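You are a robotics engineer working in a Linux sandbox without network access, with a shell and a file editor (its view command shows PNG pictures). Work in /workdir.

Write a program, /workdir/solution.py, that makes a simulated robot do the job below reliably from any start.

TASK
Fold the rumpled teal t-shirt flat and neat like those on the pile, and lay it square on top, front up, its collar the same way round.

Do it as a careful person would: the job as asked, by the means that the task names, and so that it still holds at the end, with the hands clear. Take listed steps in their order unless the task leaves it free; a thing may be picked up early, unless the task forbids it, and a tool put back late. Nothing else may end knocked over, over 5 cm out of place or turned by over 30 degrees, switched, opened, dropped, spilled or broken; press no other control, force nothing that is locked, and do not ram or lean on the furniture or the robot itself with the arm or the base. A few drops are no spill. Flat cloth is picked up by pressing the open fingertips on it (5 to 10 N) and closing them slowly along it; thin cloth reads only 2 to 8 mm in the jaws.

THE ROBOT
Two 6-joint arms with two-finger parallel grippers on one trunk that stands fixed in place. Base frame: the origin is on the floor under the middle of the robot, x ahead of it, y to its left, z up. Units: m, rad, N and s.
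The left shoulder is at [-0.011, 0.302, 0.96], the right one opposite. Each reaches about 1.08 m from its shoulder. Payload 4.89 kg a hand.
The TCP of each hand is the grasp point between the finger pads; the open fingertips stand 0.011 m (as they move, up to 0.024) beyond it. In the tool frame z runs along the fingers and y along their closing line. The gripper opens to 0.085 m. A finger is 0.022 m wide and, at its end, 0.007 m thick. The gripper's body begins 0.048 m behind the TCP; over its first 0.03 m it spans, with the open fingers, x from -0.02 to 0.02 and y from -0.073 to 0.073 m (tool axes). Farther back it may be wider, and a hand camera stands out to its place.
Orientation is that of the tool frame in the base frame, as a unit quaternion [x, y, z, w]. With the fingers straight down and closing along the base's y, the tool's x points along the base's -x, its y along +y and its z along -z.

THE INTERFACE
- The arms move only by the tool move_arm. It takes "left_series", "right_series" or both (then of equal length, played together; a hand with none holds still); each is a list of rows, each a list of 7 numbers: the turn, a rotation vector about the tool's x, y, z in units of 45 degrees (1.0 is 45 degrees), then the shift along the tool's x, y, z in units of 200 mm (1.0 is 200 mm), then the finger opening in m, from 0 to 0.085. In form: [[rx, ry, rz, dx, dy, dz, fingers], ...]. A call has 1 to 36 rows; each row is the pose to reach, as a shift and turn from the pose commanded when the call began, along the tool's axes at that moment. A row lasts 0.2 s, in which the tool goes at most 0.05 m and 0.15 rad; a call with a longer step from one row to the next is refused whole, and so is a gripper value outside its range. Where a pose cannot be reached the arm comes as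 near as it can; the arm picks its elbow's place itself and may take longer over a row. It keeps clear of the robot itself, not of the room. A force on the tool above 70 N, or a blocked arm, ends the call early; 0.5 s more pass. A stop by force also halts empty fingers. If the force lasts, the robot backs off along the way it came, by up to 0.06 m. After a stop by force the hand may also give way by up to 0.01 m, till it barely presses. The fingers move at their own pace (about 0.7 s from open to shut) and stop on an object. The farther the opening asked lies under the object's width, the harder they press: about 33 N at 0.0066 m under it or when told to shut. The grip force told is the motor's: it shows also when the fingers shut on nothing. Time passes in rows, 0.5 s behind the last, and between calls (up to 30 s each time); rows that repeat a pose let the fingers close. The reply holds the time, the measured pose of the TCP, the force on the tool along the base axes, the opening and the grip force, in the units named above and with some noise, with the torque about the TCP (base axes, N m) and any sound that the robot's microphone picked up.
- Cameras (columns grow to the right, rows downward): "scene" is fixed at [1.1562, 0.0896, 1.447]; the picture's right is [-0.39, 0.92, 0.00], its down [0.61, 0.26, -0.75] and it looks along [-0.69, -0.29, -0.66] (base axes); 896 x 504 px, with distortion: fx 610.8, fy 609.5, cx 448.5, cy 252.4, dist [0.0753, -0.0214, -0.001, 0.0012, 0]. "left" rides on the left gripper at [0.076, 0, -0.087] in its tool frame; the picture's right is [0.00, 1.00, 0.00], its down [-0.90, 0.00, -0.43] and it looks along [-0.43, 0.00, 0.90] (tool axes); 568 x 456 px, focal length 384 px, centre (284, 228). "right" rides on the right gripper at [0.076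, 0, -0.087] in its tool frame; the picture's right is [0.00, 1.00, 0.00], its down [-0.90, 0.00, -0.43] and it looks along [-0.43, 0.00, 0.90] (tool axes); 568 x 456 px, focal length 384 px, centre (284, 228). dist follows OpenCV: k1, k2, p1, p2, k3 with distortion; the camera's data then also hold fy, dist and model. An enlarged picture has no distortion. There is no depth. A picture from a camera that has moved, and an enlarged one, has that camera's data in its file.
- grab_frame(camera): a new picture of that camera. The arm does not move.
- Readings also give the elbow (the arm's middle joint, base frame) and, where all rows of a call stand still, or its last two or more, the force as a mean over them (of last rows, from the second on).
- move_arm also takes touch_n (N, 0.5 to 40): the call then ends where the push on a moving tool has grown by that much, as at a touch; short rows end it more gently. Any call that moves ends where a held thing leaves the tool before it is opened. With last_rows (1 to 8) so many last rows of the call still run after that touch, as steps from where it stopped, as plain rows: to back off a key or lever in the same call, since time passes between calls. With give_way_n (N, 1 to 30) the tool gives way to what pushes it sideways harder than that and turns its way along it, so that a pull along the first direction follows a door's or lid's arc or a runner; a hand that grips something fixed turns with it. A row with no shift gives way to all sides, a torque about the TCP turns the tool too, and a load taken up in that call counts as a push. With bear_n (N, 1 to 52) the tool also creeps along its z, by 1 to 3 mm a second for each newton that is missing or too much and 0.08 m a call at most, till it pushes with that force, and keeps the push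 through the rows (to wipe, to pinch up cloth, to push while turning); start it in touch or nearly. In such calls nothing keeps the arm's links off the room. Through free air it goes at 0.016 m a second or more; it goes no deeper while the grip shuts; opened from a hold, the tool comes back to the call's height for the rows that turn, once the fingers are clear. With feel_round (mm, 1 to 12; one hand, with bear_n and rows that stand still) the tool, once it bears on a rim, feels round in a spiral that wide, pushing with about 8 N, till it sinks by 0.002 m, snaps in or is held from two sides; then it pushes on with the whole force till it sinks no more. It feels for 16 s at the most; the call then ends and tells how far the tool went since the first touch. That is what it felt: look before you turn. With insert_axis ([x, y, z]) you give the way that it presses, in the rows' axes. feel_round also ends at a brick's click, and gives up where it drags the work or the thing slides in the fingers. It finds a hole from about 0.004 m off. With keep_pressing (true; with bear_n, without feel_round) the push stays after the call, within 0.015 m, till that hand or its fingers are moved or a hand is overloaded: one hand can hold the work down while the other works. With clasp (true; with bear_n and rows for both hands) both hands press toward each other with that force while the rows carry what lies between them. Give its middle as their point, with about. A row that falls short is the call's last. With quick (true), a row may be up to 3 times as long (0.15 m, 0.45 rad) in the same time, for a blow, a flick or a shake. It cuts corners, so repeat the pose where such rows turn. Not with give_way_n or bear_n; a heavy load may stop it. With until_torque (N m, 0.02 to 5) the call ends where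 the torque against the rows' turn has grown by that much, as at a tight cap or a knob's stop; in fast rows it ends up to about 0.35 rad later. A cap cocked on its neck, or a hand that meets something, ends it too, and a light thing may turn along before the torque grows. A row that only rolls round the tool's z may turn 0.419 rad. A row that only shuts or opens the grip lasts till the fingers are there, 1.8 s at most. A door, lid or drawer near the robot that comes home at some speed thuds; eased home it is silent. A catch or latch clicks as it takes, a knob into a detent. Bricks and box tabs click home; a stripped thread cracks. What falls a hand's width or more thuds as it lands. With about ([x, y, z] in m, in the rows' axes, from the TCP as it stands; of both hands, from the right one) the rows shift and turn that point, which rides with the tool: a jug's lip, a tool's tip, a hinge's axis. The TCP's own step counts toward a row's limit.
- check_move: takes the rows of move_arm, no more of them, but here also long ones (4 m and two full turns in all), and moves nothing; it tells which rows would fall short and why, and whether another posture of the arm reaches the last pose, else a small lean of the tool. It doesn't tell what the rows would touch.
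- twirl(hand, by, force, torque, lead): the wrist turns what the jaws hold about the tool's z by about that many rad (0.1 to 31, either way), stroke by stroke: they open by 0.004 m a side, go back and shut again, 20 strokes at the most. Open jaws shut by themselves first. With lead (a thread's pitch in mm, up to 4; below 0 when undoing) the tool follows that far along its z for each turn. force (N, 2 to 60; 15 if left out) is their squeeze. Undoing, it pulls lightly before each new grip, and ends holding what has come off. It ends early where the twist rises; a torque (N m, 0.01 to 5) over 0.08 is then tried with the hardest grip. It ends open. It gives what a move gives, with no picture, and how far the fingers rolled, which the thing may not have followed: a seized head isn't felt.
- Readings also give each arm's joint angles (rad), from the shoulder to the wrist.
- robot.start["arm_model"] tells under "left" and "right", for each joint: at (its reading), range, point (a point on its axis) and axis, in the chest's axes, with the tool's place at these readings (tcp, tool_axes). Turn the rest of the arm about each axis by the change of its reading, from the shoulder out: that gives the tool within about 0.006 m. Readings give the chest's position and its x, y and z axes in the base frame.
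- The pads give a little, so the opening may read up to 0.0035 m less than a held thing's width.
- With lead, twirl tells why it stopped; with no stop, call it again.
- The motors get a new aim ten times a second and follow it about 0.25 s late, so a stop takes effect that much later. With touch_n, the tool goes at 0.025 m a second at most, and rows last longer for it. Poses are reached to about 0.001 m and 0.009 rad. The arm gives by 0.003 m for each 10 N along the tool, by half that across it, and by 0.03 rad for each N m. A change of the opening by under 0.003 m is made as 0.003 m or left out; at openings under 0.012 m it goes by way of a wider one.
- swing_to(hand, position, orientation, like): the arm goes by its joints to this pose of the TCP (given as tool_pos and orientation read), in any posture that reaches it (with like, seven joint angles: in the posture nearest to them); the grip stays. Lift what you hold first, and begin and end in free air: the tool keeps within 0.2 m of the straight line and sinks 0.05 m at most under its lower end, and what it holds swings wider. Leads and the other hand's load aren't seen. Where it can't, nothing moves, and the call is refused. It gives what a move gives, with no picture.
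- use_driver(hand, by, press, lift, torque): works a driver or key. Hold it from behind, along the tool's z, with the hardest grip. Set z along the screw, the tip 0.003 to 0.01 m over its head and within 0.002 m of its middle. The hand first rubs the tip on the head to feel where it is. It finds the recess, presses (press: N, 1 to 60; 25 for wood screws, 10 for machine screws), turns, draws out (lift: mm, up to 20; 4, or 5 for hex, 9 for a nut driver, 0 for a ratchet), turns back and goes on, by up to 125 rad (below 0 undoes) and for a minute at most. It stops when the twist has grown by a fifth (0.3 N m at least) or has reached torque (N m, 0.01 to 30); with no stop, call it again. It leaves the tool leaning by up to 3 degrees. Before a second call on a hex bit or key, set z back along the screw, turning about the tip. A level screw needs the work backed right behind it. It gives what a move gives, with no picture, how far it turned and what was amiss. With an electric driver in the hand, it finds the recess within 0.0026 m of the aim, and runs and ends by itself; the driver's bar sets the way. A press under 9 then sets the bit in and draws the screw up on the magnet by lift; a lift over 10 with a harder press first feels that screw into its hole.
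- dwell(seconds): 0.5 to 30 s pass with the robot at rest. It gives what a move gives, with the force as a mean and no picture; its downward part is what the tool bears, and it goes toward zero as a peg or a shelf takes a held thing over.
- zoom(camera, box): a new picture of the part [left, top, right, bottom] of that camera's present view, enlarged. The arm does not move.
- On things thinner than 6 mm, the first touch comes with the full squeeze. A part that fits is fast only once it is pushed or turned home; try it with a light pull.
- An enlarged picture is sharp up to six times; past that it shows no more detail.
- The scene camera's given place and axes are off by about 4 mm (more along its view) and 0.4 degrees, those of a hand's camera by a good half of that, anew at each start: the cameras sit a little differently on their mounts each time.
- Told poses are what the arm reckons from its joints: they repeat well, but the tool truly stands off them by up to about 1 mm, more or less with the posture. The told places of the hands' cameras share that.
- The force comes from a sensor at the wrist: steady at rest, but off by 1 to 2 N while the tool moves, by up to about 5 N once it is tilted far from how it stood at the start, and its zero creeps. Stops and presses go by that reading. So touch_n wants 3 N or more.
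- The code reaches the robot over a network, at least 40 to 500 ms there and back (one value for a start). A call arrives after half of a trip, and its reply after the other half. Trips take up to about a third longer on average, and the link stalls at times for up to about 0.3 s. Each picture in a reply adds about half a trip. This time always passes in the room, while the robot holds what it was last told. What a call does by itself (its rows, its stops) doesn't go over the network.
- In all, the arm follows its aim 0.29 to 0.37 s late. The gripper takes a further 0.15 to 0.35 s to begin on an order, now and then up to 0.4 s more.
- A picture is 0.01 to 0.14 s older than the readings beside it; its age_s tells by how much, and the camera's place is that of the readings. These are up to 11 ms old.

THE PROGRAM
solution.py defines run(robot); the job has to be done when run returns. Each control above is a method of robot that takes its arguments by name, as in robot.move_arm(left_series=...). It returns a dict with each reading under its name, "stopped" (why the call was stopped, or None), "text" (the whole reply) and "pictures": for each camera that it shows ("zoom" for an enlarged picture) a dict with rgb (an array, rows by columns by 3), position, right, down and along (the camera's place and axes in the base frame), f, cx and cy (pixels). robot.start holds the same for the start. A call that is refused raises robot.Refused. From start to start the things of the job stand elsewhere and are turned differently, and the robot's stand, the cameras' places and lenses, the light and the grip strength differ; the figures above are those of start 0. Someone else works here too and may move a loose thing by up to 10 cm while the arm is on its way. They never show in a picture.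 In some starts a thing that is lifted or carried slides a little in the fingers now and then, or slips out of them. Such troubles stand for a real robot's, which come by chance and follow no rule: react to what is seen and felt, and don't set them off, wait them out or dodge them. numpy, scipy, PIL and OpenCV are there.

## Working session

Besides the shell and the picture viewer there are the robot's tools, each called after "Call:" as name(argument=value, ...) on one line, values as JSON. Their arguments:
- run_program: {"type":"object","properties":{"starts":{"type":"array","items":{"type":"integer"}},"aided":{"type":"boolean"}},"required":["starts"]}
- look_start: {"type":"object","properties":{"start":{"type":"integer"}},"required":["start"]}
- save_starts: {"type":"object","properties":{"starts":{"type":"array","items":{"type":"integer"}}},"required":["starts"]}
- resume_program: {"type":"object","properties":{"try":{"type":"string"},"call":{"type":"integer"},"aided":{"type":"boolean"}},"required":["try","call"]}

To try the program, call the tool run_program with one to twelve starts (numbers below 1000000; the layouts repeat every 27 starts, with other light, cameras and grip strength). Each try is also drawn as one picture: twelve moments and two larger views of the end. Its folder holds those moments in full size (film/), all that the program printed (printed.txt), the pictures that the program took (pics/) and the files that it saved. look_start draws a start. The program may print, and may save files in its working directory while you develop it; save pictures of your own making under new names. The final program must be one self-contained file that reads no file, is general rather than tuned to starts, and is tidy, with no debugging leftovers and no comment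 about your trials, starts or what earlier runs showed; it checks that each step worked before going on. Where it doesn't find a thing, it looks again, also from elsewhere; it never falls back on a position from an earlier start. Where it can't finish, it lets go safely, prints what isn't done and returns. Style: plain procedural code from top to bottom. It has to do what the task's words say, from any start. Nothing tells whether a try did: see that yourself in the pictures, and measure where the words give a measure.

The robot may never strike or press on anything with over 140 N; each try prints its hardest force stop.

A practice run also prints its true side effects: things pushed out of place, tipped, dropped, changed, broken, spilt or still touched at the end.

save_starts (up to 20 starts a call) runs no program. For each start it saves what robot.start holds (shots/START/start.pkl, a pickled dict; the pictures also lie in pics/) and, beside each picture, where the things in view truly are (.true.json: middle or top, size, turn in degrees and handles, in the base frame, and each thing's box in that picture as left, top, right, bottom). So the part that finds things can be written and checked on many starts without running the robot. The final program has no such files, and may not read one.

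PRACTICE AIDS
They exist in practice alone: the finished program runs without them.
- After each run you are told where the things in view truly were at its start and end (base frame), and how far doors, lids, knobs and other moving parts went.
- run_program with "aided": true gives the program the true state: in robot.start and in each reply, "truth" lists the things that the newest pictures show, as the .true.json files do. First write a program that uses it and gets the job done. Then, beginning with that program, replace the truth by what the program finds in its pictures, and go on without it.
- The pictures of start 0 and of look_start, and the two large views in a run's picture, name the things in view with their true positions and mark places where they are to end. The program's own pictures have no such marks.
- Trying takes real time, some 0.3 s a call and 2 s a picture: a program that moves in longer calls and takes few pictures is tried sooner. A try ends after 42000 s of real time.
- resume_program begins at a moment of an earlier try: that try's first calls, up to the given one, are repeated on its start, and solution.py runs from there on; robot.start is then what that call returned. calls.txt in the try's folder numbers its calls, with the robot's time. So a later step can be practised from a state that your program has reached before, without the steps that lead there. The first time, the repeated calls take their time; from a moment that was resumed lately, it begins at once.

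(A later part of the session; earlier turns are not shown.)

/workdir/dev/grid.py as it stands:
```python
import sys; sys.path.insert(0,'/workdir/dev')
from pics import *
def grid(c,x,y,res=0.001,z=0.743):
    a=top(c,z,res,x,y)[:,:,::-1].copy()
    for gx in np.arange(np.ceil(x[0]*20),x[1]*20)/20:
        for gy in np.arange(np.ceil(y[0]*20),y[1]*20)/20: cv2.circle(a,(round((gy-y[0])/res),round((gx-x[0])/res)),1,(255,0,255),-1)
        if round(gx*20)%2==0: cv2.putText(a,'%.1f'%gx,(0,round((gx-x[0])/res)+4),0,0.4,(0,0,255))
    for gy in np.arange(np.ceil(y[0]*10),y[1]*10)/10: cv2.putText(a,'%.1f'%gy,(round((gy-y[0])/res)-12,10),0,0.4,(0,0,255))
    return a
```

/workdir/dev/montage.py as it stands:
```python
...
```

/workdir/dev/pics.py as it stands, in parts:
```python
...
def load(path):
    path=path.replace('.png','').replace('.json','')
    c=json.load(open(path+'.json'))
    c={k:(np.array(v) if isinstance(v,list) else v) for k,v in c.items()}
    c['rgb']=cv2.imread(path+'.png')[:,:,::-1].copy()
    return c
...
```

```bash
cd /workdir; cut -c1-230 runs/015_start3/log.txt | tail -n +2; cut -c1-230 runs/016_start3/log.txt | tail -n +5; python3 -c "
import sys; sys.path.insert(0,'dev')
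from montage import *; from grid import *
ims=[]
for r in ('015','016'):
    g=lambda c: sorted(glob.glob(f'runs/{r}_start3/pics/*{c}.png'))
    ims+=[cv2.imread(g('scene')[-2])[:456,328:], grid(load(g('left')[-1]),(0.28,0.736),(0.1,0.668),0.001,0.785), cv2.imread(g('right')[-1])[::-1,::-1]]
montage(ims,3,'view/a.png',1)
"
```

```text
[  278  116.7] move 9 {'quick': True}  l [ 0.59  -0.13   0.769] off 0.004 F[-1.3, -0.6, 7.0] w0.0503 g0.5 r [ 0.822 -0.13   0.767] off 0.002 F[0.0, 0.6, 3.9] w0.05 g0.3 
[  329  119.4] move 1   l [ 0.591 -0.129  0.771] off 0.005 F[0.2, -0.8, 13.5] w0.0068 g19.0 r [ 0.823 -0.131  0.769] off 0.003 F[0.3, -1.4, 9.3] w0.0077 g26.3 
[  437  126.3] move 29   l [0.5   0.502 1.199] off 0.003 F[0.0, -0.9, -0.2] w0.0065 g18.6 r [0.496 0.263 1.199] off 0.004 F[0.2, 0.5, -1.1] w0.0068 g23.5 
[  441  126.3] snap scene [[0.493, 0.507, 0.868], [0.492, 0.306, 0.874], [0.511, 0.434, 0.955], [0.491, 0.34, 0.968]] [0.525, 0.378, 0.846] 0.07 1.201
[  510  130.9] move 19  stopped in row 19 (left hand): the arm was blocked (arm near the other arm) l [0.411 0.507 0.875] off 0.067 F[-0.3, -0.4, 0.5] w0.0065 g18.2 r [0.404 0.269 0.874] off 0.070 F[-0.6, 0.6, 1.1] w0.0065 g22.7 [
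[  515  130.9] snap scene [[0.658, 0.522, 0.778], [0.658, 0.303, 0.789], [0.616, 0.398, 0.791], [0.566, 0.355, 0.787]] [0.708, 0.381, 0.761] 0.25 0.877
[  546  133.2] move 1   l [0.413 0.507 0.876] off 0.001 F[-0.1, -0.2, 0.1] w0.0405 g0.0 r [0.406 0.268 0.875] off 0.002 F[-0.1, 0.2, 0.4] w0.0405 g0.1 ['stops so far: 1']
[  551  134.2] move 6  stopped in row 2 (left hand): the arm was blocked (arm near the other arm); l [0.411 0.507 0.875] off 0.103 F[-1.5, 0.3, 0.4] w0.0405 g0.0 r [0.404 0.268 0.874] off 0.104 F[-0.9, 0.1, 0.7] w0.0405 g0.0 ['lef
[  553  137.0] move 9 {'quick': True}  l [0.519 0.389 1.2  ] off 0.001 F[0.0, -1.2, 0.9] w0.0852 g0.0 r [ 0.501 -0.1    0.9  ] off 0.001 F[0.6, -0.3, -0.4] w0.0848 g0.0 ['stops so far: 2']
[  553  137.0] snap left [[0.658, 0.522, 0.778], [0.658, 0.302, 0.79], [0.616, 0.398, 0.791], [0.565, 0.355, 0.787]] [0.708, 0.381, 0.761] 0.28 0.833
[  554  137.0] snap right [[0.658, 0.522, 0.778], [0.658, 0.302, 0.79], [0.616, 0.398, 0.791], [0.565, 0.355, 0.787]] [0.708, 0.381, 0.761] 0.28 0.833
[  199  127.1] snap scene [[0.234, 0.507, 0.874], [0.256, 0.304, 0.879], [0.26, 0.438, 0.959], [0.258, 0.331, 0.979]] [0.275, 0.375, 0.849] 0.06 1.205
[  228  129.3] move 5 {'quick': True}  l [0.521 0.503 0.972] off 0.002 F[-0.4, -0.7, 0.0] w0.0068 g10.3 r [0.521 0.267 0.973] off 0.003 F[0.2, 0.2, -0.3] w0.0071 g22.6 
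[  231  129.3] snap scene [[0.517, 0.531, 0.778], [0.505, 0.312, 0.785], [0.606, 0.433, 0.789], [0.594, 0.346, 0.798]] [0.516, 0.383, 0.781] 0.12 0.974
[  261  131.4] move 6   l [0.396 0.508 0.858] off 0.044 F[0.7, -1.0, 0.9] w0.0068 g9.8 r [0.38  0.267 0.848] off 0.035 F[0.3, 0.6, 0.3] w0.0068 g21.7 ['left hand out of reach, approached as far as the arm can: row 5 (row 5: the ar
[  264  131.4] snap scene [[0.517, 0.532, 0.779], [0.505, 0.312, 0.784], [0.594, 0.433, 0.799], [0.577, 0.346, 0.808]] [0.516, 0.383, 0.781] 0.19 0.859
[  287  133.7] move 1   l [0.397 0.508 0.858] off 0.001 F[0.4, -0.3, 1.0] w0.0396 g0.1 r [0.38  0.267 0.848] off 0.000 F[0.1, 0.0, 0.5] w0.0399 g0.2 
[  294  134.5] move 6  stopped in row 1 (left hand): the arm was blocked (arm near the other arm); l [0.397 0.508 0.858] off 0.095 F[0.4, -0.2, 1.2] w0.0396 g0.1 r [0.381 0.267 0.848] off 0.092 F[0.1, 0.3, 0.4] w0.0399 g0.0 ['left
[  309  137.3] move 9 {'quick': True}  l [0.519 0.389 1.2  ] off 0.001 F[-0.6, -1.4, 1.0] w0.0852 g0.1 r [ 0.5 -0.1  0.9] off 0.000 F[0.7, -0.3, -0.4] w0.0852 g0.0 ['stops so far: 1']
[  310  137.3] snap left [[0.517, 0.532, 0.779], [0.505, 0.312, 0.784], [0.596, 0.433, 0.797], [0.579, 0.346, 0.807]] [0.516, 0.383, 0.781] 0.2 0.847
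[  310  137.3] snap right [[0.517, 0.532, 0.779], [0.505, 0.312, 0.784], [0.596, 0.433, 0.797], [0.579, 0.346, 0.807]] [0.516, 0.383, 0.781] 0.2 0.847
```

View /workdir/view/a.png

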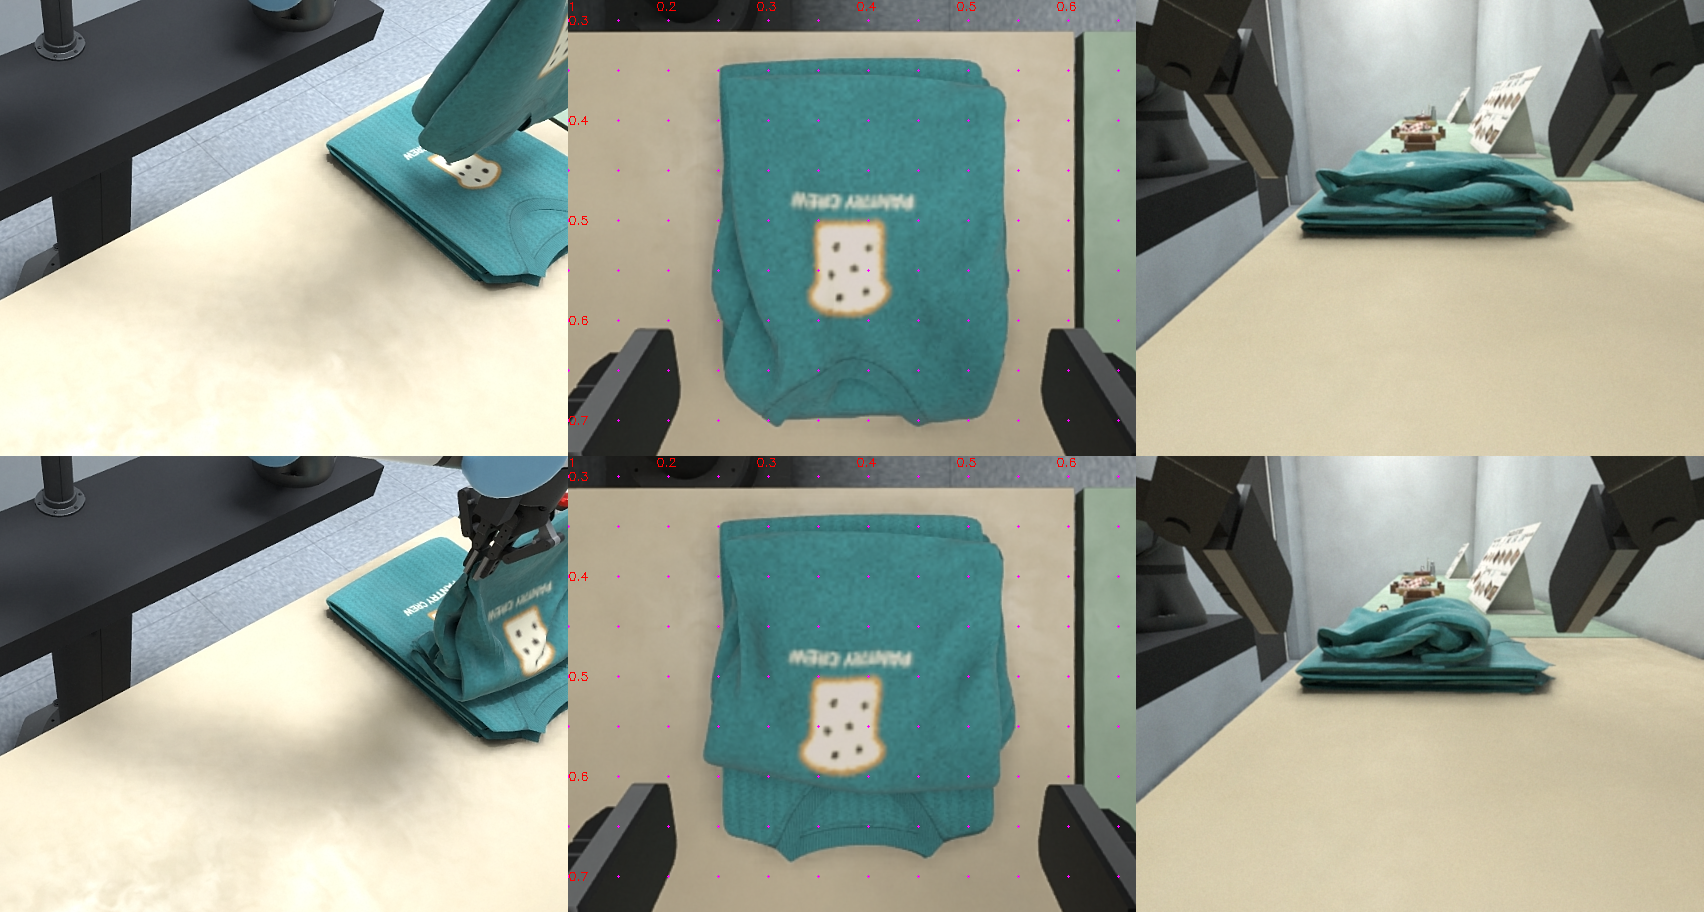

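```bash
cd /workdir && ls && ls dev runs && cat dev/base.py
```

```text
dev
pics
runs
shots
solution.py
start0
view
dev:
base.py
exp.py
grid.py
montage.py
pics.py
show.py

runs:
002_start1
004_start3
005_start0
005_start1
005_start10
005_start11
005_start12
005_start2
005_start4
005_start5
005_start6
005_start7
005_start8
005_start9
006_start11
006_start13
006_start15
006_start16
006_start3
006_start9
007_start3
008_start3
009_start3
010_start3
011_start3
012_start3
013_start3
014_start3
015_start3
016_start3
import time, os, pickle
import numpy as np
import cv2
from scipy.spatial.transform import Rotation as Rot
np.set_printoptions(precision=3, suppress=True, linewidth=200)
S = {'grip': {'left': 0.085, 'right': 0.085}, 'r': {}}
DOWN = np.diag([-1.0, 1.0, -1.0])
SIDE = {'left': 1, 'right': -1}
UP = np.array([0, 0, 1.0])
T0 = time.time()

def log(*a):
    with open('log.txt', 'a') as f:
        print('[%5.0f %6.1f]' % (time.time() - T0, S['r'].get('clock', 0)), *a, file=f)

def note(r):
    S['r'].update(r)
    return r

def pose(hand):
    r = S['r']
    return np.array(r[hand + '_tool_pos']), Rot.from_quat(r[hand + '_orientation']).as_matrix()

def turn(yaw=0.0, tilt=0.0, toward=0.0):
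    ax = np.array([np.sin(toward), -np.cos(toward), 0.0])
    return Rot.from_rotvec(ax * tilt).as_matrix() @ Rot.from_euler('z', yaw).as_matrix() @ DOWN

def play(robot, paths, **kw):
    n = len(next(iter(paths.values())))
    for a in range(0, n, 36):
        args = {}
        for hand, path in paths.items():
            p0, R0 = pose(hand)
            rows = []
            for p, R, g in path[a:a + 36]:
                rows.append([*(Rot.from_matrix(R0.T @ R).as_rotvec() / (np.pi / 4)), *(R0.T @ (p - p0) / 0.2), g])
                S['grip'][hand] = g
            args[hand + '_series'] = [[float(v) for v in row] for row in rows]
        r = note(robot.move_arm(**args, **kw))
        log('move', len(rows), kw or '', (r['stopped'] or '')[:75], *[f"{h[0]} {np.array(r[h + '_tool_pos'])} off {np.linalg.norm(paths[h][a:a+36][-1][0]-r[h + '_tool_pos']):.3f} F{r[h + '_force']} w{r[h + '_gripper_width']} g{r[h + '_gripper_force']}" for h in paths],
            [l for l in r['text'].split('\n') if not l.startswith(('left_', 'right_', 'chest', 'clock', 'left joints', 'right joints', 'stopped'))] or '')
        if r['stopped']:
            break
    return r

def go(robot, *stops, step=0.047, spin=0.14, hold=0, **opts):
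    if opts.get('quick') and step == 0.047:
        step, spin = 0.12, 0.4
    hands = [h for h in SIDE if any(h in s for s in stops)]
    now = {h: (*pose(h), S['grip'][h]) for h in hands}
    paths = {h: [] for h in hands}
    for stop in stops:
        new = {h: tuple(b if a is None else np.asarray(a, float) for a, b in zip(stop.get(h, (None,) * 3), now[h])) for h in hands}
        w = {h: Rot.from_matrix(now[h][1].T @ new[h][1]).as_rotvec() for h in hands}
        n = int(np.ceil(max(1, *[max(np.linalg.norm(new[h][0] - now[h][0]) / stop.get('step', step), np.linalg.norm(w[h]) / spin) for h in hands])))
        for h in hands:
            paths[h] += [(now[h][0] + (new[h][0] - now[h][0]) * t, now[h][1] @ Rot.from_rotvec(w[h] * t).as_matrix(), float(new[h][2])) for t in np.arange(1, n + 1) / n]
        now = new
    for h in hands:
        paths[h] += paths[h][-1:] * hold
    return play(robot, paths, **opts)

def shirt_truth(r):
    for t in r.get('truth') or []:
        if 'own_corners' in t:
            return t

def snap(robot, cam):
    r = robot.grab_frame(camera=cam)
    t = shirt_truth(r)
    log('snap', cam, *([t['own_corners'], t['neck'], t['lies_open'], t['top_z']] if t else []))
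    if t: S['truth'] = t
    return r['pictures'][cam]

def proj(c, P):
    d = np.asarray(P) - c['position']; z = d @ c['along']
    return np.stack([c['cx'] + c['f'] * (d @ c['right']) / z, c['cy'] + c['f'] * (d @ c['down']) / z], -1)

def zoom_at(robot, cam, pic, P, k=4):
    u, v = proj(pic, P); w, h = 284 / k, 228 / k
    u = np.clip(u, w, 568 - w); v = np.clip(v, h, 456 - h)
    return robot.zoom(camera=cam, box=[int(u - w), int(v - h), int(u + w), int(v + h)])['pictures']['zoom']

def variant(tag):
    os.makedirs('/tmp/variants', exist_ok=True)
    for k in range(100):
        try:
            os.mkdir(f'/tmp/variants/{tag}_{k}')
            log('variant', k, time.time())
            return k
        except FileExistsError:
            pass

def begin(robot):
    note(robot.start)
    for h in SIDE:
        w = robot.start[h + '_gripper_width']
        S['grip'][h] = 0.0 if w < 0.02 else min(w, 0.085)

ROOM = {'wall': -0.70, 'edge': 0.31, 'back': 1.0, 'z': 0.74}
_g = np.radians(np.arange(-100, 101, 4.0))
LEANS = np.stack(np.meshgrid(_g, _g), -1).reshape(-1, 2)
LEANS = LEANS[np.hypot(*LEANS.T) < 1.8]

def axis_of(lean):
    t = np.linalg.norm(lean, axis=-1, keepdims=True)
    return np.concatenate([lean * np.sinc(t / np.pi), -np.cos(t)], -1)

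def strain(hand, p, a):
    s = SIDE[hand]
    base = np.array([0.06, 0.42 * s, 0.96])
    W = p - 0.242 * a - base
    rho = np.maximum(np.hypot(W[:, 0], W[:, 1]), 0.14)
    b = np.arctan2(W[:, 1], W[:, 0]) + s * np.arcsin(0.134 / rho)
    e = np.stack([np.cos(b), np.sin(b), 0 * b], -1)
    n = np.cross(UP, e)
    m = np.cross(a, n); k = np.linalg.norm(m, axis=1); m /= k[:, None] + 1e-9
    Q = W + s * 0.134 * n - 0.1 * m
    d = np.linalg.norm(Q, axis=1)
    Q = Q + base; W = W + base
    over = [d - 0.803, 0.24 - d, 0.32 - rho, 0.3 * (0.45 - k), ROOM['wall'] + 0.085 - Q[:, 1], ROOM['wall'] + 0.09 - W[:, 1],
            W[:, 0] + 0.09 - ROOM['back'], ROOM['z'] + 0.09 - Q[:, 2]]
    return np.maximum(over, 0).sum(0)

def posed(hand, p, yaw, like=(0, 0)):
    st = strain(hand, np.asarray(p, float), axis_of(LEANS))
    k = np.argmin(((LEANS - like) ** 2).sum(1) + 100 * st)
    if st[k] > 0.005: log('   strained', hand, np.array(p), round(st[k], 3))
    l = LEANS[k]
    return turn(yaw, np.hypot(*l), np.arctan2(l[1], l[0]))

def pinch_pose(hand, p, yaw, slack=0.6):
    Y, T = [v.ravel() for v in np.meshgrid(yaw + np.linspace(-slack, slack, 13), np.radians(np.arange(-44, 31, 2.0)))]
    lean = T[:, None] * np.stack([np.cos(Y), np.sin(Y)], -1)
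    st = strain(hand, np.asarray(p, float), axis_of(lean))
    k = np.argmin(T ** 2 + (Y - yaw) ** 2 + 100 * st)
    if st[k] > 0.005: log('   strained pinch', hand, np.array(p), round(st[k], 3))
    return turn(Y[k], T[k], Y[k]), Y[k]

TIP = 0.022
def tips(hand):
    p, R = pose(hand)
    return p + TIP * R[:, 2]

def carry(robot, *stops, grip=None, **opts):
    """stops: {hand: (fingertip point, yaw or None[, lean])}"""
    out = []
    for stop in stops:
        o = {}
        for h, (p, yaw, *like) in stop.items():
            if yaw is not None: S['yaw' + h] = yaw
            p = np.asarray(p, float)
            R = posed(h, p + TIP * UP, S['yaw' + h], *like)
            R = posed(h, p - TIP * R[:, 2], S['yaw' + h], *like)
            o[h] = (p - TIP * R[:, 2], R, grip)
        out.append(o)
    return go(robot, *out, **opts)

def pinch(robot, spots, opening=0.04, lift=0.0, slack=0.6):
    P = {}
    for h, (xy, yaw) in spots.items():
        tip = np.array([*xy[:2], ROOM['z'] + lift])
        R, S['yaw' + h] = pinch_pose(h, tip + TIP * UP, yaw, slack)
        P[h] = (tip - 0.0245 * R[:, 2] + 0.009 * abs(R[2, 0]) * UP, R)
    at = lambda dz, g: {h: (p + dz * UP, R, g) for h, (p, R) in P.items()}
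    go(robot, at(0.12, opening), at(0.04, opening), at(0.015, opening), at(0.004, opening), at(0, opening), quick=True)
    return go(robot, at(0.001, 0.0))

def release(robot, hands=('left', 'right'), g=0.05):
    go(robot, {h: (None, None, g) for h in hands})

def overview(robot, x=None):
    x = ROOM['edge'] + 0.2 if x is None else x
    look = turn(0, -0.22, 0)
    go(robot, {h: (pose(h)[0] + 0.1 * UP * (pose(h)[0][2] < 1), None, None) for h in SIDE},
       {'left': ([x, ROOM['wall'] + 0.8, 1.33], look, 0.085), 'right': ([x, ROOM['wall'] + 0.5, 1.33], look, 0.085)}, quick=True, hold=1)
    return snap(robot, 'right')
```

```bash
cd /workdir && cat dev/exp.py dev/pics.py dev/show.py; tail -60 solution.py
```

```text
def lay_fold(robot, xf, yh, span, extra, flap, yr=np.pi / 2):
    """left hand on the hem at yh, right hand span to the right and `extra` further out on the cloth; flap: hem hand to fold line"""
    z0 = ROOM['z']
    def at(x, z, a):
        return {'left': ([x, yh, z0 + z], -np.pi / 2), 'right': ([x + extra * np.sin(a), yh - span, z0 + z + extra * np.cos(a)], yr)}
    x0 = max(xf - 0.58, 0.3)
    carry(robot, {h: (tips(h) + 0.1 * UP, None) for h in SIDE}, at((x0 + tips('left')[0]) / 2, 0.4, 0), at(x0, 0.62, 0), hold=2)
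    snap(robot, 'scene')
    carry(robot, at(x0 + 0.06, 0.52, 0), at(xf - 0.25, 0.37, 0.1), at(xf + 0.02, flap + 0.01, 0.35), at(xf - 0.4 * flap, 0.85 * flap, -0.5), at(xf - 0.85 * flap, 0.45 * flap, -1.1), at(xf - flap, 0.015, -1.57))
    release(robot)
    return overview(robot)

def lay_line(robot, xf, yh, span, lean):
    z0 = ROOM['z']
    def at(x, z, t=0):
        return {'left': ([x, yh, z0 + z], -np.pi / 2, (t, 0)), 'right': ([x, yh - span, z0 + z], np.pi / 2, (t, 0))}
    x0 = max(xf - 0.56, 0.3)
    carry(robot, {h: (tips(h) + 0.1 * UP, None) for h in SIDE}, at(tips('left')[0], 0.3), at((x0 + tips('left')[0]) / 2, 0.5), at(x0, 0.52), hold=2)
    snap(robot, 'scene')
    carry(robot, at(x0 + 0.06, 0.42), at(xf - 0.25, 0.22, lean / 2), at(xf - 0.06, 0.05, lean), at(xf, 0.012 + 0.015 * abs(lean), lean))
    release(robot, g=0.035)
    return overview(robot)

def fold(robot, a, d, end=0.015, k=0.8):
    """swing the held points over the line through a along d"""
    n = np.array([d[1], -d[0], 0]) / np.hypot(*d)
    P = {h: tips(h) for h in SIDE}
    D = {h: (P[h] - [*a, 0]) @ n for h in SIDE}
    stops = [{h: (P[h] + D[h] * (np.cos(t) - 1) * n + (k * abs(D[h]) * np.sin(t) + end * min(1, t)) * UP, None) for h in SIDE} for t in np.linspace(0, np.pi, 9)[1:]]
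    carry(robot, *stops)
    release(robot, g=0.04)
    return overview(robot)
import json, cv2, numpy as np, glob, os
def load(path):
    path=path.replace('.png','').replace('.json','')
    c=json.load(open(path+'.json'))
    c={k:(np.array(v) if isinstance(v,list) else v) for k,v in c.items()}
    c['rgb']=cv2.imread(path+'.png')[:,:,::-1].copy()
    return c
def proj(c,P):
    d=P-c['position']; z=d@c['along']
    return np.stack([c['cx']+c['f']*(d@c['right'])/z, c['cy']+c['f']*(d@c['down'])/z],-1), z
def top(c,z=0.74,res=0.004,x=(0,1.5),y=(-1,1)):
    X,Y=np.meshgrid(np.arange(*x,res),np.arange(*y,res),indexing='ij')
    uv,d=proj(c,np.stack([X,Y,np.full_like(X,z)],-1))
    uv=uv.astype(np.float32)-0.5; uv[d<0.01]=-10
    return cv2.remap(c['rgb'],uv[...,0],uv[...,1],cv2.INTER_LINEAR)
import sys; sys.path.insert(0,'/workdir/dev')
from grid import *; from montage import *
# show.py x0 x1 y0 y1 res cols pics...
x0,x1,y0,y1,res=map(float,sys.argv[1:6]); cols=int(sys.argv[6])
ims=[]
for f in sys.argv[7:]:
    if 'scene' in f or 'film' in f:
        a=cv2.imread(f); k=(y1-y0)/res/a.shape[1]; ims.append(cv2.resize(a,None,fx=k,fy=k,interpolation=cv2.INTER_AREA))
    else: ims.append(grid(load(f),(x0,x1),(y0,y1),res))
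montage(ims,cols,'/workdir/view/a.png')
    look = turn(0, -0.22, 0)
    go(robot, {h: (pose(h)[0] + 0.1 * UP * (pose(h)[0][2] < 1), None, None) for h in SIDE},
       {'left': ([x, ROOM['wall'] + 0.8, 1.33], look, 0.085), 'right': ([x, ROOM['wall'] + 0.5, 1.33], look, 0.085)}, quick=True, hold=1)
    return snap(robot, 'right')

def lay_fold(robot, xf, yh, span, extra, flap, yr=np.pi / 2):
    """left hand on the hem at yh, right hand span to the right and `extra` further out on the cloth; flap: hem hand to fold line"""
    z0 = ROOM['z']
    def at(x, z, a):
        return {'left': ([x, yh, z0 + z], -np.pi / 2), 'right': ([x + extra * np.sin(a), yh - span, z0 + z + extra * np.cos(a)], yr)}
    x0 = max(xf - 0.58, 0.3)
    carry(robot, {h: (tips(h) + 0.1 * UP, None) for h in SIDE}, at((x0 + tips('left')[0]) / 2, 0.4, 0), at(x0, 0.62, 0), hold=2)
    snap(robot, 'scene')
    carry(robot, at(x0 + 0.06, 0.52, 0), at(xf - 0.25, 0.37, 0.1), at(xf + 0.02, flap + 0.01, 0.35), at(xf - 0.4 * flap, 0.85 * flap, -0.5), at(xf - 0.85 * flap, 0.45 * flap, -1.1), at(xf - flap, 0.015, -1.57))
    release(robot)
    return overview(robot)

def lay_line(robot, xf, yh, span, lean):
    z0 = ROOM['z']
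    def at(x, z, t=0):
        return {'left': ([x, yh, z0 + z], -np.pi / 2, (t, 0)), 'right': ([x, yh - span, z0 + z], np.pi / 2, (t, 0))}
    x0 = max(xf - 0.56, 0.3)
    carry(robot, {h: (tips(h) + 0.1 * UP, None) for h in SIDE}, at(tips('left')[0], 0.3), at((x0 + tips('left')[0]) / 2, 0.5), at(x0, 0.52), hold=2)
    snap(robot, 'scene')
    carry(robot, at(x0 + 0.06, 0.42), at(xf - 0.25, 0.22, lean / 2), at(xf - 0.06, 0.05, lean), at(xf, 0.012 + 0.015 * abs(lean), lean))
    release(robot, g=0.035)
    return overview(robot)

def fold(robot, a, d, end=0.015, k=0.8):
    """swing the held points over the line through a along d"""
    n = np.array([d[1], -d[0], 0]) / np.hypot(*d)
    P = {h: tips(h) for h in SIDE}
    D = {h: (P[h] - [*a, 0]) @ n for h in SIDE}
    stops = [{h: (P[h] + D[h] * (np.cos(t) - 1) * n + (k * abs(D[h]) * np.sin(t) + end * min(1, t)) * UP, None) for h in SIDE} for t in np.linspace(0, np.pi, 9)[1:]]
    carry(robot, *stops)
    release(robot, g=0.04)
    return overview(robot)

def run(robot):
    begin(robot)
    v = variant('e5')
    pinch(robot, {'left': ([0.59, -0.128], 0), 'right': ([0.822, -0.13], 0)}, opening=0.05, lift=0.001, slack=0.1)
    w = 0.118
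    def at(x, y, z, a, t=0):
        d = w * np.array([np.cos(a), np.sin(a), 0])
        return {'left': (np.array([x, y, z]) - d, a, (t, 0)), 'right': (np.array([x, y, z]) + d, a, (t, 0))}
    q = -np.pi / 2; zp = 0.779; y = 0.386
    carry(robot, at(0.706, -0.14, 0.82, 0), at(0.706, -0.25, 1.0, 0), at(0.706, -0.3, 1.12, 0), at(0.6, -0.1, 1.19, q / 3), at(0.45, 0.15, 1.19, 2 * q / 3), at([0.5, 0.25][v], y, 1.18, q), hold=[0, 5][v])
    snap(robot, 'scene')
    if v == 0:
        carry(robot, at(0.73, y, 1.17, q), at(0.70, y, zp + 0.33, q), at(0.52, y, zp + 0.17, q, 0.3), at(0.40, y, zp + 0.06, q, 0.5), at(0.37, y, zp + 0.025, q, 0.6))
    else:
        carry(robot, at(0.39, y, 1.17, q), at(0.53, y, 1.16, q), at(0.53, y, zp + 0.27, q), at(0.52, y, zp + 0.17, q), quick=True, step=0.149, spin=0.44)
        snap(robot, 'scene')
        carry(robot, at(0.40, y, zp + 0.06, q, 0.5), at(0.37, y, zp + 0.025, q, 0.6))
    snap(robot, 'scene')
    release(robot, g=0.04)
    carry(robot, at(0.32, y, zp + 0.03, q, 0.6), at(0.31, y, zp + 0.1, q, 0.3))
    go(robot, {'left': ([0.52, 0.39, 1.2], turn(0, -0.35, 0), 0.085), 'right': ([0.5, -0.1, 0.9], turn(np.pi / 2, 0.8, np.pi / 2), 0.085)}, quick=True, hold=1)
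    snap(robot, 'left'); snap(robot, 'right')
```

View /workdir/start0/pics/000_scene.png

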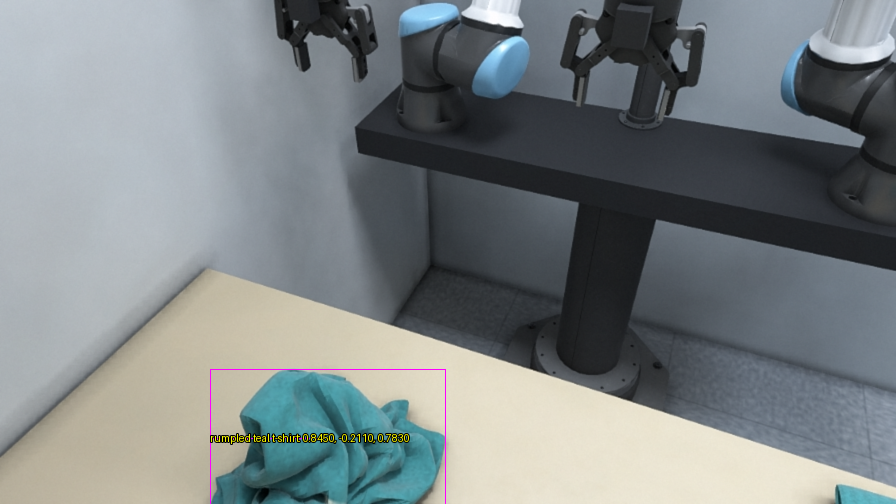

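```bash
cd /workdir && ls runs/015_start3 runs/015_start3/pics runs/015_start3/film; cat runs/015_start3/log.txt | cut -c1-330; cat shots/0/pics/*scene*.true.json | head -c 3000; cat dev/grid.py dev/montage.py
```

```text
runs/015_start3:
calls.txt
film
film.png
log.txt
pics
printed.txt
solution.py

runs/015_start3/film:
00_85s.png
01_91s.png
02_96s.png
03_96s.png
04_102s.png
05_109s.png
06_117s.png
07_126s.png
08_126s.png
09_126s.png
10_131s.png
11_138s.png

runs/015_start3/pics:
069_right.json
069_right.png
075_scene.json
075_scene.png
077_scene.json
077_scene.png
081_left.json
081_left.png
082_right.json
082_right.png
[  262  113.8] variant 0 1798969496.6063507
[  278  116.7] move 9 {'quick': True}  l [ 0.59  -0.13   0.769] off 0.004 F[-1.3, -0.6, 7.0] w0.0503 g0.5 r [ 0.822 -0.13   0.767] off 0.002 F[0.0, 0.6, 3.9] w0.05 g0.3 
[  329  119.4] move 1   l [ 0.591 -0.129  0.771] off 0.005 F[0.2, -0.8, 13.5] w0.0068 g19.0 r [ 0.823 -0.131  0.769] off 0.003 F[0.3, -1.4, 9.3] w0.0077 g26.3 
[  437  126.3] move 29   l [0.5   0.502 1.199] off 0.003 F[0.0, -0.9, -0.2] w0.0065 g18.6 r [0.496 0.263 1.199] off 0.004 F[0.2, 0.5, -1.1] w0.0068 g23.5 
[  441  126.3] snap scene [[0.493, 0.507, 0.868], [0.492, 0.306, 0.874], [0.511, 0.434, 0.955], [0.491, 0.34, 0.968]] [0.525, 0.378, 0.846] 0.07 1.201
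[  510  130.9] move 19  stopped in row 19 (left hand): the arm was blocked (arm near the other arm) l [0.411 0.507 0.875] off 0.067 F[-0.3, -0.4, 0.5] w0.0065 g18.2 r [0.404 0.269 0.874] off 0.070 F[-0.6, 0.6, 1.1] w0.0065 g22.7 ['stops so far: 1']
[  515  130.9] snap scene [[0.658, 0.522, 0.778], [0.658, 0.303, 0.789], [0.616, 0.398, 0.791], [0.566, 0.355, 0.787]] [0.708, 0.381, 0.761] 0.25 0.877
[  546  133.2] move 1   l [0.413 0.507 0.876] off 0.001 F[-0.1, -0.2, 0.1] w0.0405 g0.0 r [0.406 0.268 0.875] off 0.002 F[-0.1, 0.2, 0.4] w0.0405 g0.1 ['stops so far: 1']
[  551  134.2] move 6  stopped in row 2 (left hand): the arm was blocked (arm near the other arm); l [0.411 0.507 0.875] off 0.103 F[-1.5, 0.3, 0.4] w0.0405 g0.0 r [0.404 0.268 0.874] off 0.104 F[-0.9, 0.1, 0.7] w0.0405 g0.0 ['left hand out of reach, approached as far as the arm can: row 2 (row 2: the arm would meet the other ar
[  553  137.0] move 9 {'quick': True}  l [0.519 0.389 1.2  ] off 0.001 F[0.0, -1.2, 0.9] w0.0852 g0.0 r [ 0.501 -0.1    0.9  ] off 0.001 F[0.6, -0.3, -0.4] w0.0848 g0.0 ['stops so far: 2']
[  553  137.0] snap left [[0.658, 0.522, 0.778], [0.658, 0.302, 0.79], [0.616, 0.398, 0.791], [0.565, 0.355, 0.787]] [0.708, 0.381, 0.761] 0.28 0.833
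[  554  137.0] snap right [[0.658, 0.522, 0.778], [0.658, 0.302, 0.79], [0.616, 0.398, 0.791], [0.565, 0.355, 0.787]] [0.708, 0.381, 0.761] 0.28 0.833
{"time_s": 0.0, "things": [{"name": "rumpled teal t-shirt", "centre": [0.845, -0.211, 0.783], "corners": [[0.735, -0.31, 0.743], [0.95, -0.306, 0.742], [0.953, -0.18, 0.785], [0.75, -0.095, 0.75]], "top_z": 0.905, "own_corners": [[0.723, -0.163, 0.745], [0.872, -0.208, 0.747], [0.72, -0.288, 0.742], [0.789, -0.126, 0.741]], "lies_open": 0.14, "neck": [0.964, -0.29, 0.746], "box": [210, 369, 445, 507]}]}import sys; sys.path.insert(0,'/workdir/dev')
from pics import *
def grid(c,x,y,res=0.001,z=0.743):
    a=top(c,z,res,x,y)[:,:,::-1].copy()
    for gx in np.arange(np.ceil(x[0]*20),x[1]*20)/20:
        for gy in np.arange(np.ceil(y[0]*20),y[1]*20)/20: cv2.circle(a,(round((gy-y[0])/res),round((gx-x[0])/res)),1,(255,0,255),-1)
        if round(gx*20)%2==0: cv2.putText(a,'%.1f'%gx,(0,round((gx-x[0])/res)+4),0,0.4,(0,0,255))
    for gy in np.arange(np.ceil(y[0]*10),y[1]*10)/10: cv2.putText(a,'%.1f'%gy,(round((gy-y[0])/res)-12,10),0,0.4,(0,0,255))
    return a
import cv2, numpy as np
def montage(ims, cols, path, scale=1.0, labels=None):
    ims=[cv2.imread(i) if isinstance(i,str) else i for i in ims]
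    ims=[cv2.resize(i,None,fx=scale,fy=scale,interpolation=cv2.INTER_AREA) for i in ims]
    h=max(i.shape[0] for i in ims); w=max(i.shape[1] for i in ims)
    rows=(len(ims)+cols-1)//cols
    out=np.zeros((rows*h,cols*w,3),np.uint8)
    for k,i in enumerate(ims):
        if i.ndim==2: i=cv2.cvtColor(i,cv2.COLOR_GRAY2BGR)
        r,c=divmod(k,cols); out[r*h:r*h+i.shape[0],c*w:c*w+i.shape[1]]=i
        if labels: cv2.putText(out,str(labels[k]),(c*w+4,r*h+16),0,0.5,(0,0,255),1,cv2.LINE_AA)
    cv2.imwrite(path,out)
```

```bash
cd /workdir && python3 -c "
import sys; sys.path.insert(0,'dev')
from montage import *
montage(['runs/015_start3/pics/069_right.png','runs/015_start3/pics/081_left.png','runs/015_start3/pics/082_right.png',cv2.resize(cv2.imread('runs/015_start3/pics/075_scene.png'),(568,320))],2,'view/a.png')"; ls runs/014_start3/pics runs/012_start3/pics runs/009_start3/pics runs/006_start3/pics
```

```text
runs/006_start3/pics:
000_left.json
000_left.png
000_right.json
000_right.png
000_scene.json
000_scene.png
012_scene.json
012_scene.png
014_scene.json
014_scene.png
017_scene.json
017_scene.png
018_left.json
018_left.png
023_right.json
023_right.png
024_left.json
024_left.png

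runs/009_start3/pics:
026_left.json
026_left.png
027_left.json
027_left.png
033_scene.json
033_scene.png
038_right.json
038_right.png
044_scene.json
044_scene.png
049_right.json
049_right.png

runs/012_start3/pics:
040_right.json
040_right.png
045_scene.json
045_scene.png
050_right.json
050_right.png

runs/014_start3/pics:
051_right.json
051_right.png
059_right.json
059_right.png
067_right.json
067_right.png
```

View /workdir/view/a.png

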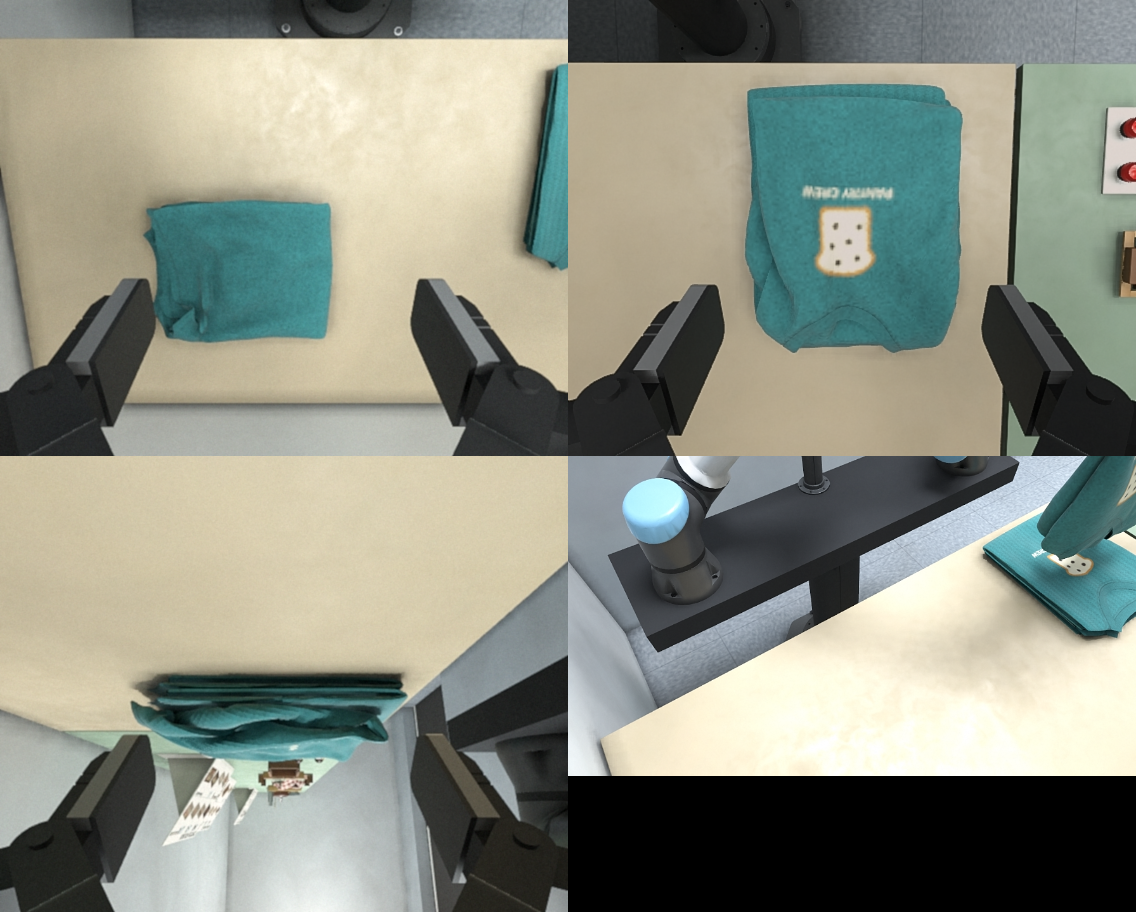

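```bash
cd /workdir && python3 dev/show.py 0.28 1.0 -0.7 0.3 0.0016 2 runs/012_start3/pics/050_right.png runs/014_start3/pics/059_right.png; sed -n '/^def run/,$p' runs/014_start3/solution.py; cut -c1-250 runs/014_start3/log.txt; tail -15 runs/014_start3/calls.txt | cut -c1-150
```

```text
def run(robot):
    begin(robot)
    pinch(robot, {'left': ([0.505, 0.20], -np.pi / 2), 'right': ([0.365, -0.295], np.pi / 2)})
    fold(robot, [0.558, 0], [0, 1])
    pinch(robot, {'left': ([0.588, 0.203], -np.pi / 2 * 0), 'right': ([0.825, 0.188], 0)})
    fold(robot, [0, -0.098], [1, 0], end=0.025)
[  147   88.1] move 8 {'quick': True}  l [0.506 0.2   0.765] off 0.001 F[-0.2, -1.1, 1.4] w0.0396 g0.1 r [ 0.366 -0.288  0.766] off 0.000 F[-0.4, 0.2, 1.4] w0.0399 g0.1 
[  169   90.5] move 1   l [0.505 0.2   0.767] off 0.001 F[-0.6, -1.5, 3.6] w0.0036 g36.2 r [ 0.366 -0.288  0.768] off 0.001 F[0.5, 1.0, 2.7] w0.0027 g11.0 
[  219   94.7] move 16   l [0.61 0.2  0.78] off 0.002 F[-0.9, -1.0, 1.8] w0.0036 g36.5 r [ 0.75  -0.293  0.78 ] off 0.004 F[-0.5, 0.5, 0.7] w0.0027 g10.6 
[  239   96.4] move 1   l [0.61 0.2  0.78] off 0.000 F[-0.4, -0.5, 1.1] w0.0405 g0.0 r [ 0.75  -0.293  0.78 ] off 0.000 F[-0.5, 0.5, 0.2] w0.0396 g0.0 
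[  250   98.7] move 7 {'quick': True}  l [0.51  0.098 1.33 ] off 0.002 F[0.4, -0.8, 1.2] w0.0852 g0.1 r [ 0.51  -0.201  1.331] off 0.001 F[-0.4, 0.1, -0.1] w0.0852 g0.0 
[  251   98.7] snap right [[0.609, 0.219, 0.762], [0.733, 0.202, 0.755], [0.628, -0.336, 0.748], [0.765, -0.304, 0.764]] [0.703, -0.446, 0.742] 0.52 0.777
[  258  101.9] move 10 {'quick': True}  l [0.588 0.203 0.766] off 0.002 F[-1.3, -0.3, 5.5] w0.0399 g0.6 r [0.812 0.188 0.767] off 0.004 F[-0.4, 0.0, 7.8] w0.0399 g0.6 
[  278  103.6] move 1   l [0.588 0.203 0.768] off 0.002 F[-0.6, -0.5, 9.3] w0.0032 g36.7 r [0.816 0.187 0.769] off 0.002 F[-1.2, -1.2, 9.0] w0.0044 g36.7 
[  349  109.3] move 24   l [ 0.582 -0.394  0.788] off 0.005 F[0.9, 0.2, 0.8] w0.0027 g37.0 r [ 0.825 -0.383  0.791] off 0.005 F[-0.5, 0.3, 0.3] w0.0044 g36.4 
[  368  110.9] move 1   l [ 0.582 -0.394  0.788] off 0.000 F[0.5, -0.2, 1.0] w0.0399 g0.1 r [ 0.825 -0.383  0.791] off 0.000 F[-0.1, 0.1, -0.1] w0.0405 g0.1 
[  391  113.6] move 8 {'quick': True}  l [0.508 0.099 1.33 ] off 0.002 F[-0.6, -0.8, 1.2] w0.0852 g0.1 r [ 0.511 -0.197  1.329] off 0.003 F[-0.2, -0.2, -0.8] w0.0852 g0.1 
[  393  113.6] snap right [[0.639, -0.438, 0.747], [0.751, -0.436, 0.744], [0.63, -0.326, 0.746], [0.769, -0.293, 0.758]] [0.702, -0.438, 0.742] 0.26 0.785
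34 82.7 s move_arm
35 85.2 s move_arm
36 85.4 s grab_frame
37 88.1 s move_arm
38 90.5 s move_arm
39 94.7 s move_arm
40 96.4 s move_arm
41 98.7 s move_arm
42 98.8 s grab_frame
43 101.9 s move_arm
44 103.6 s move_arm
45 109.3 s move_arm
46 110.9 s move_arm
47 113.6 s move_arm
48 113.8 s grab_frame
```

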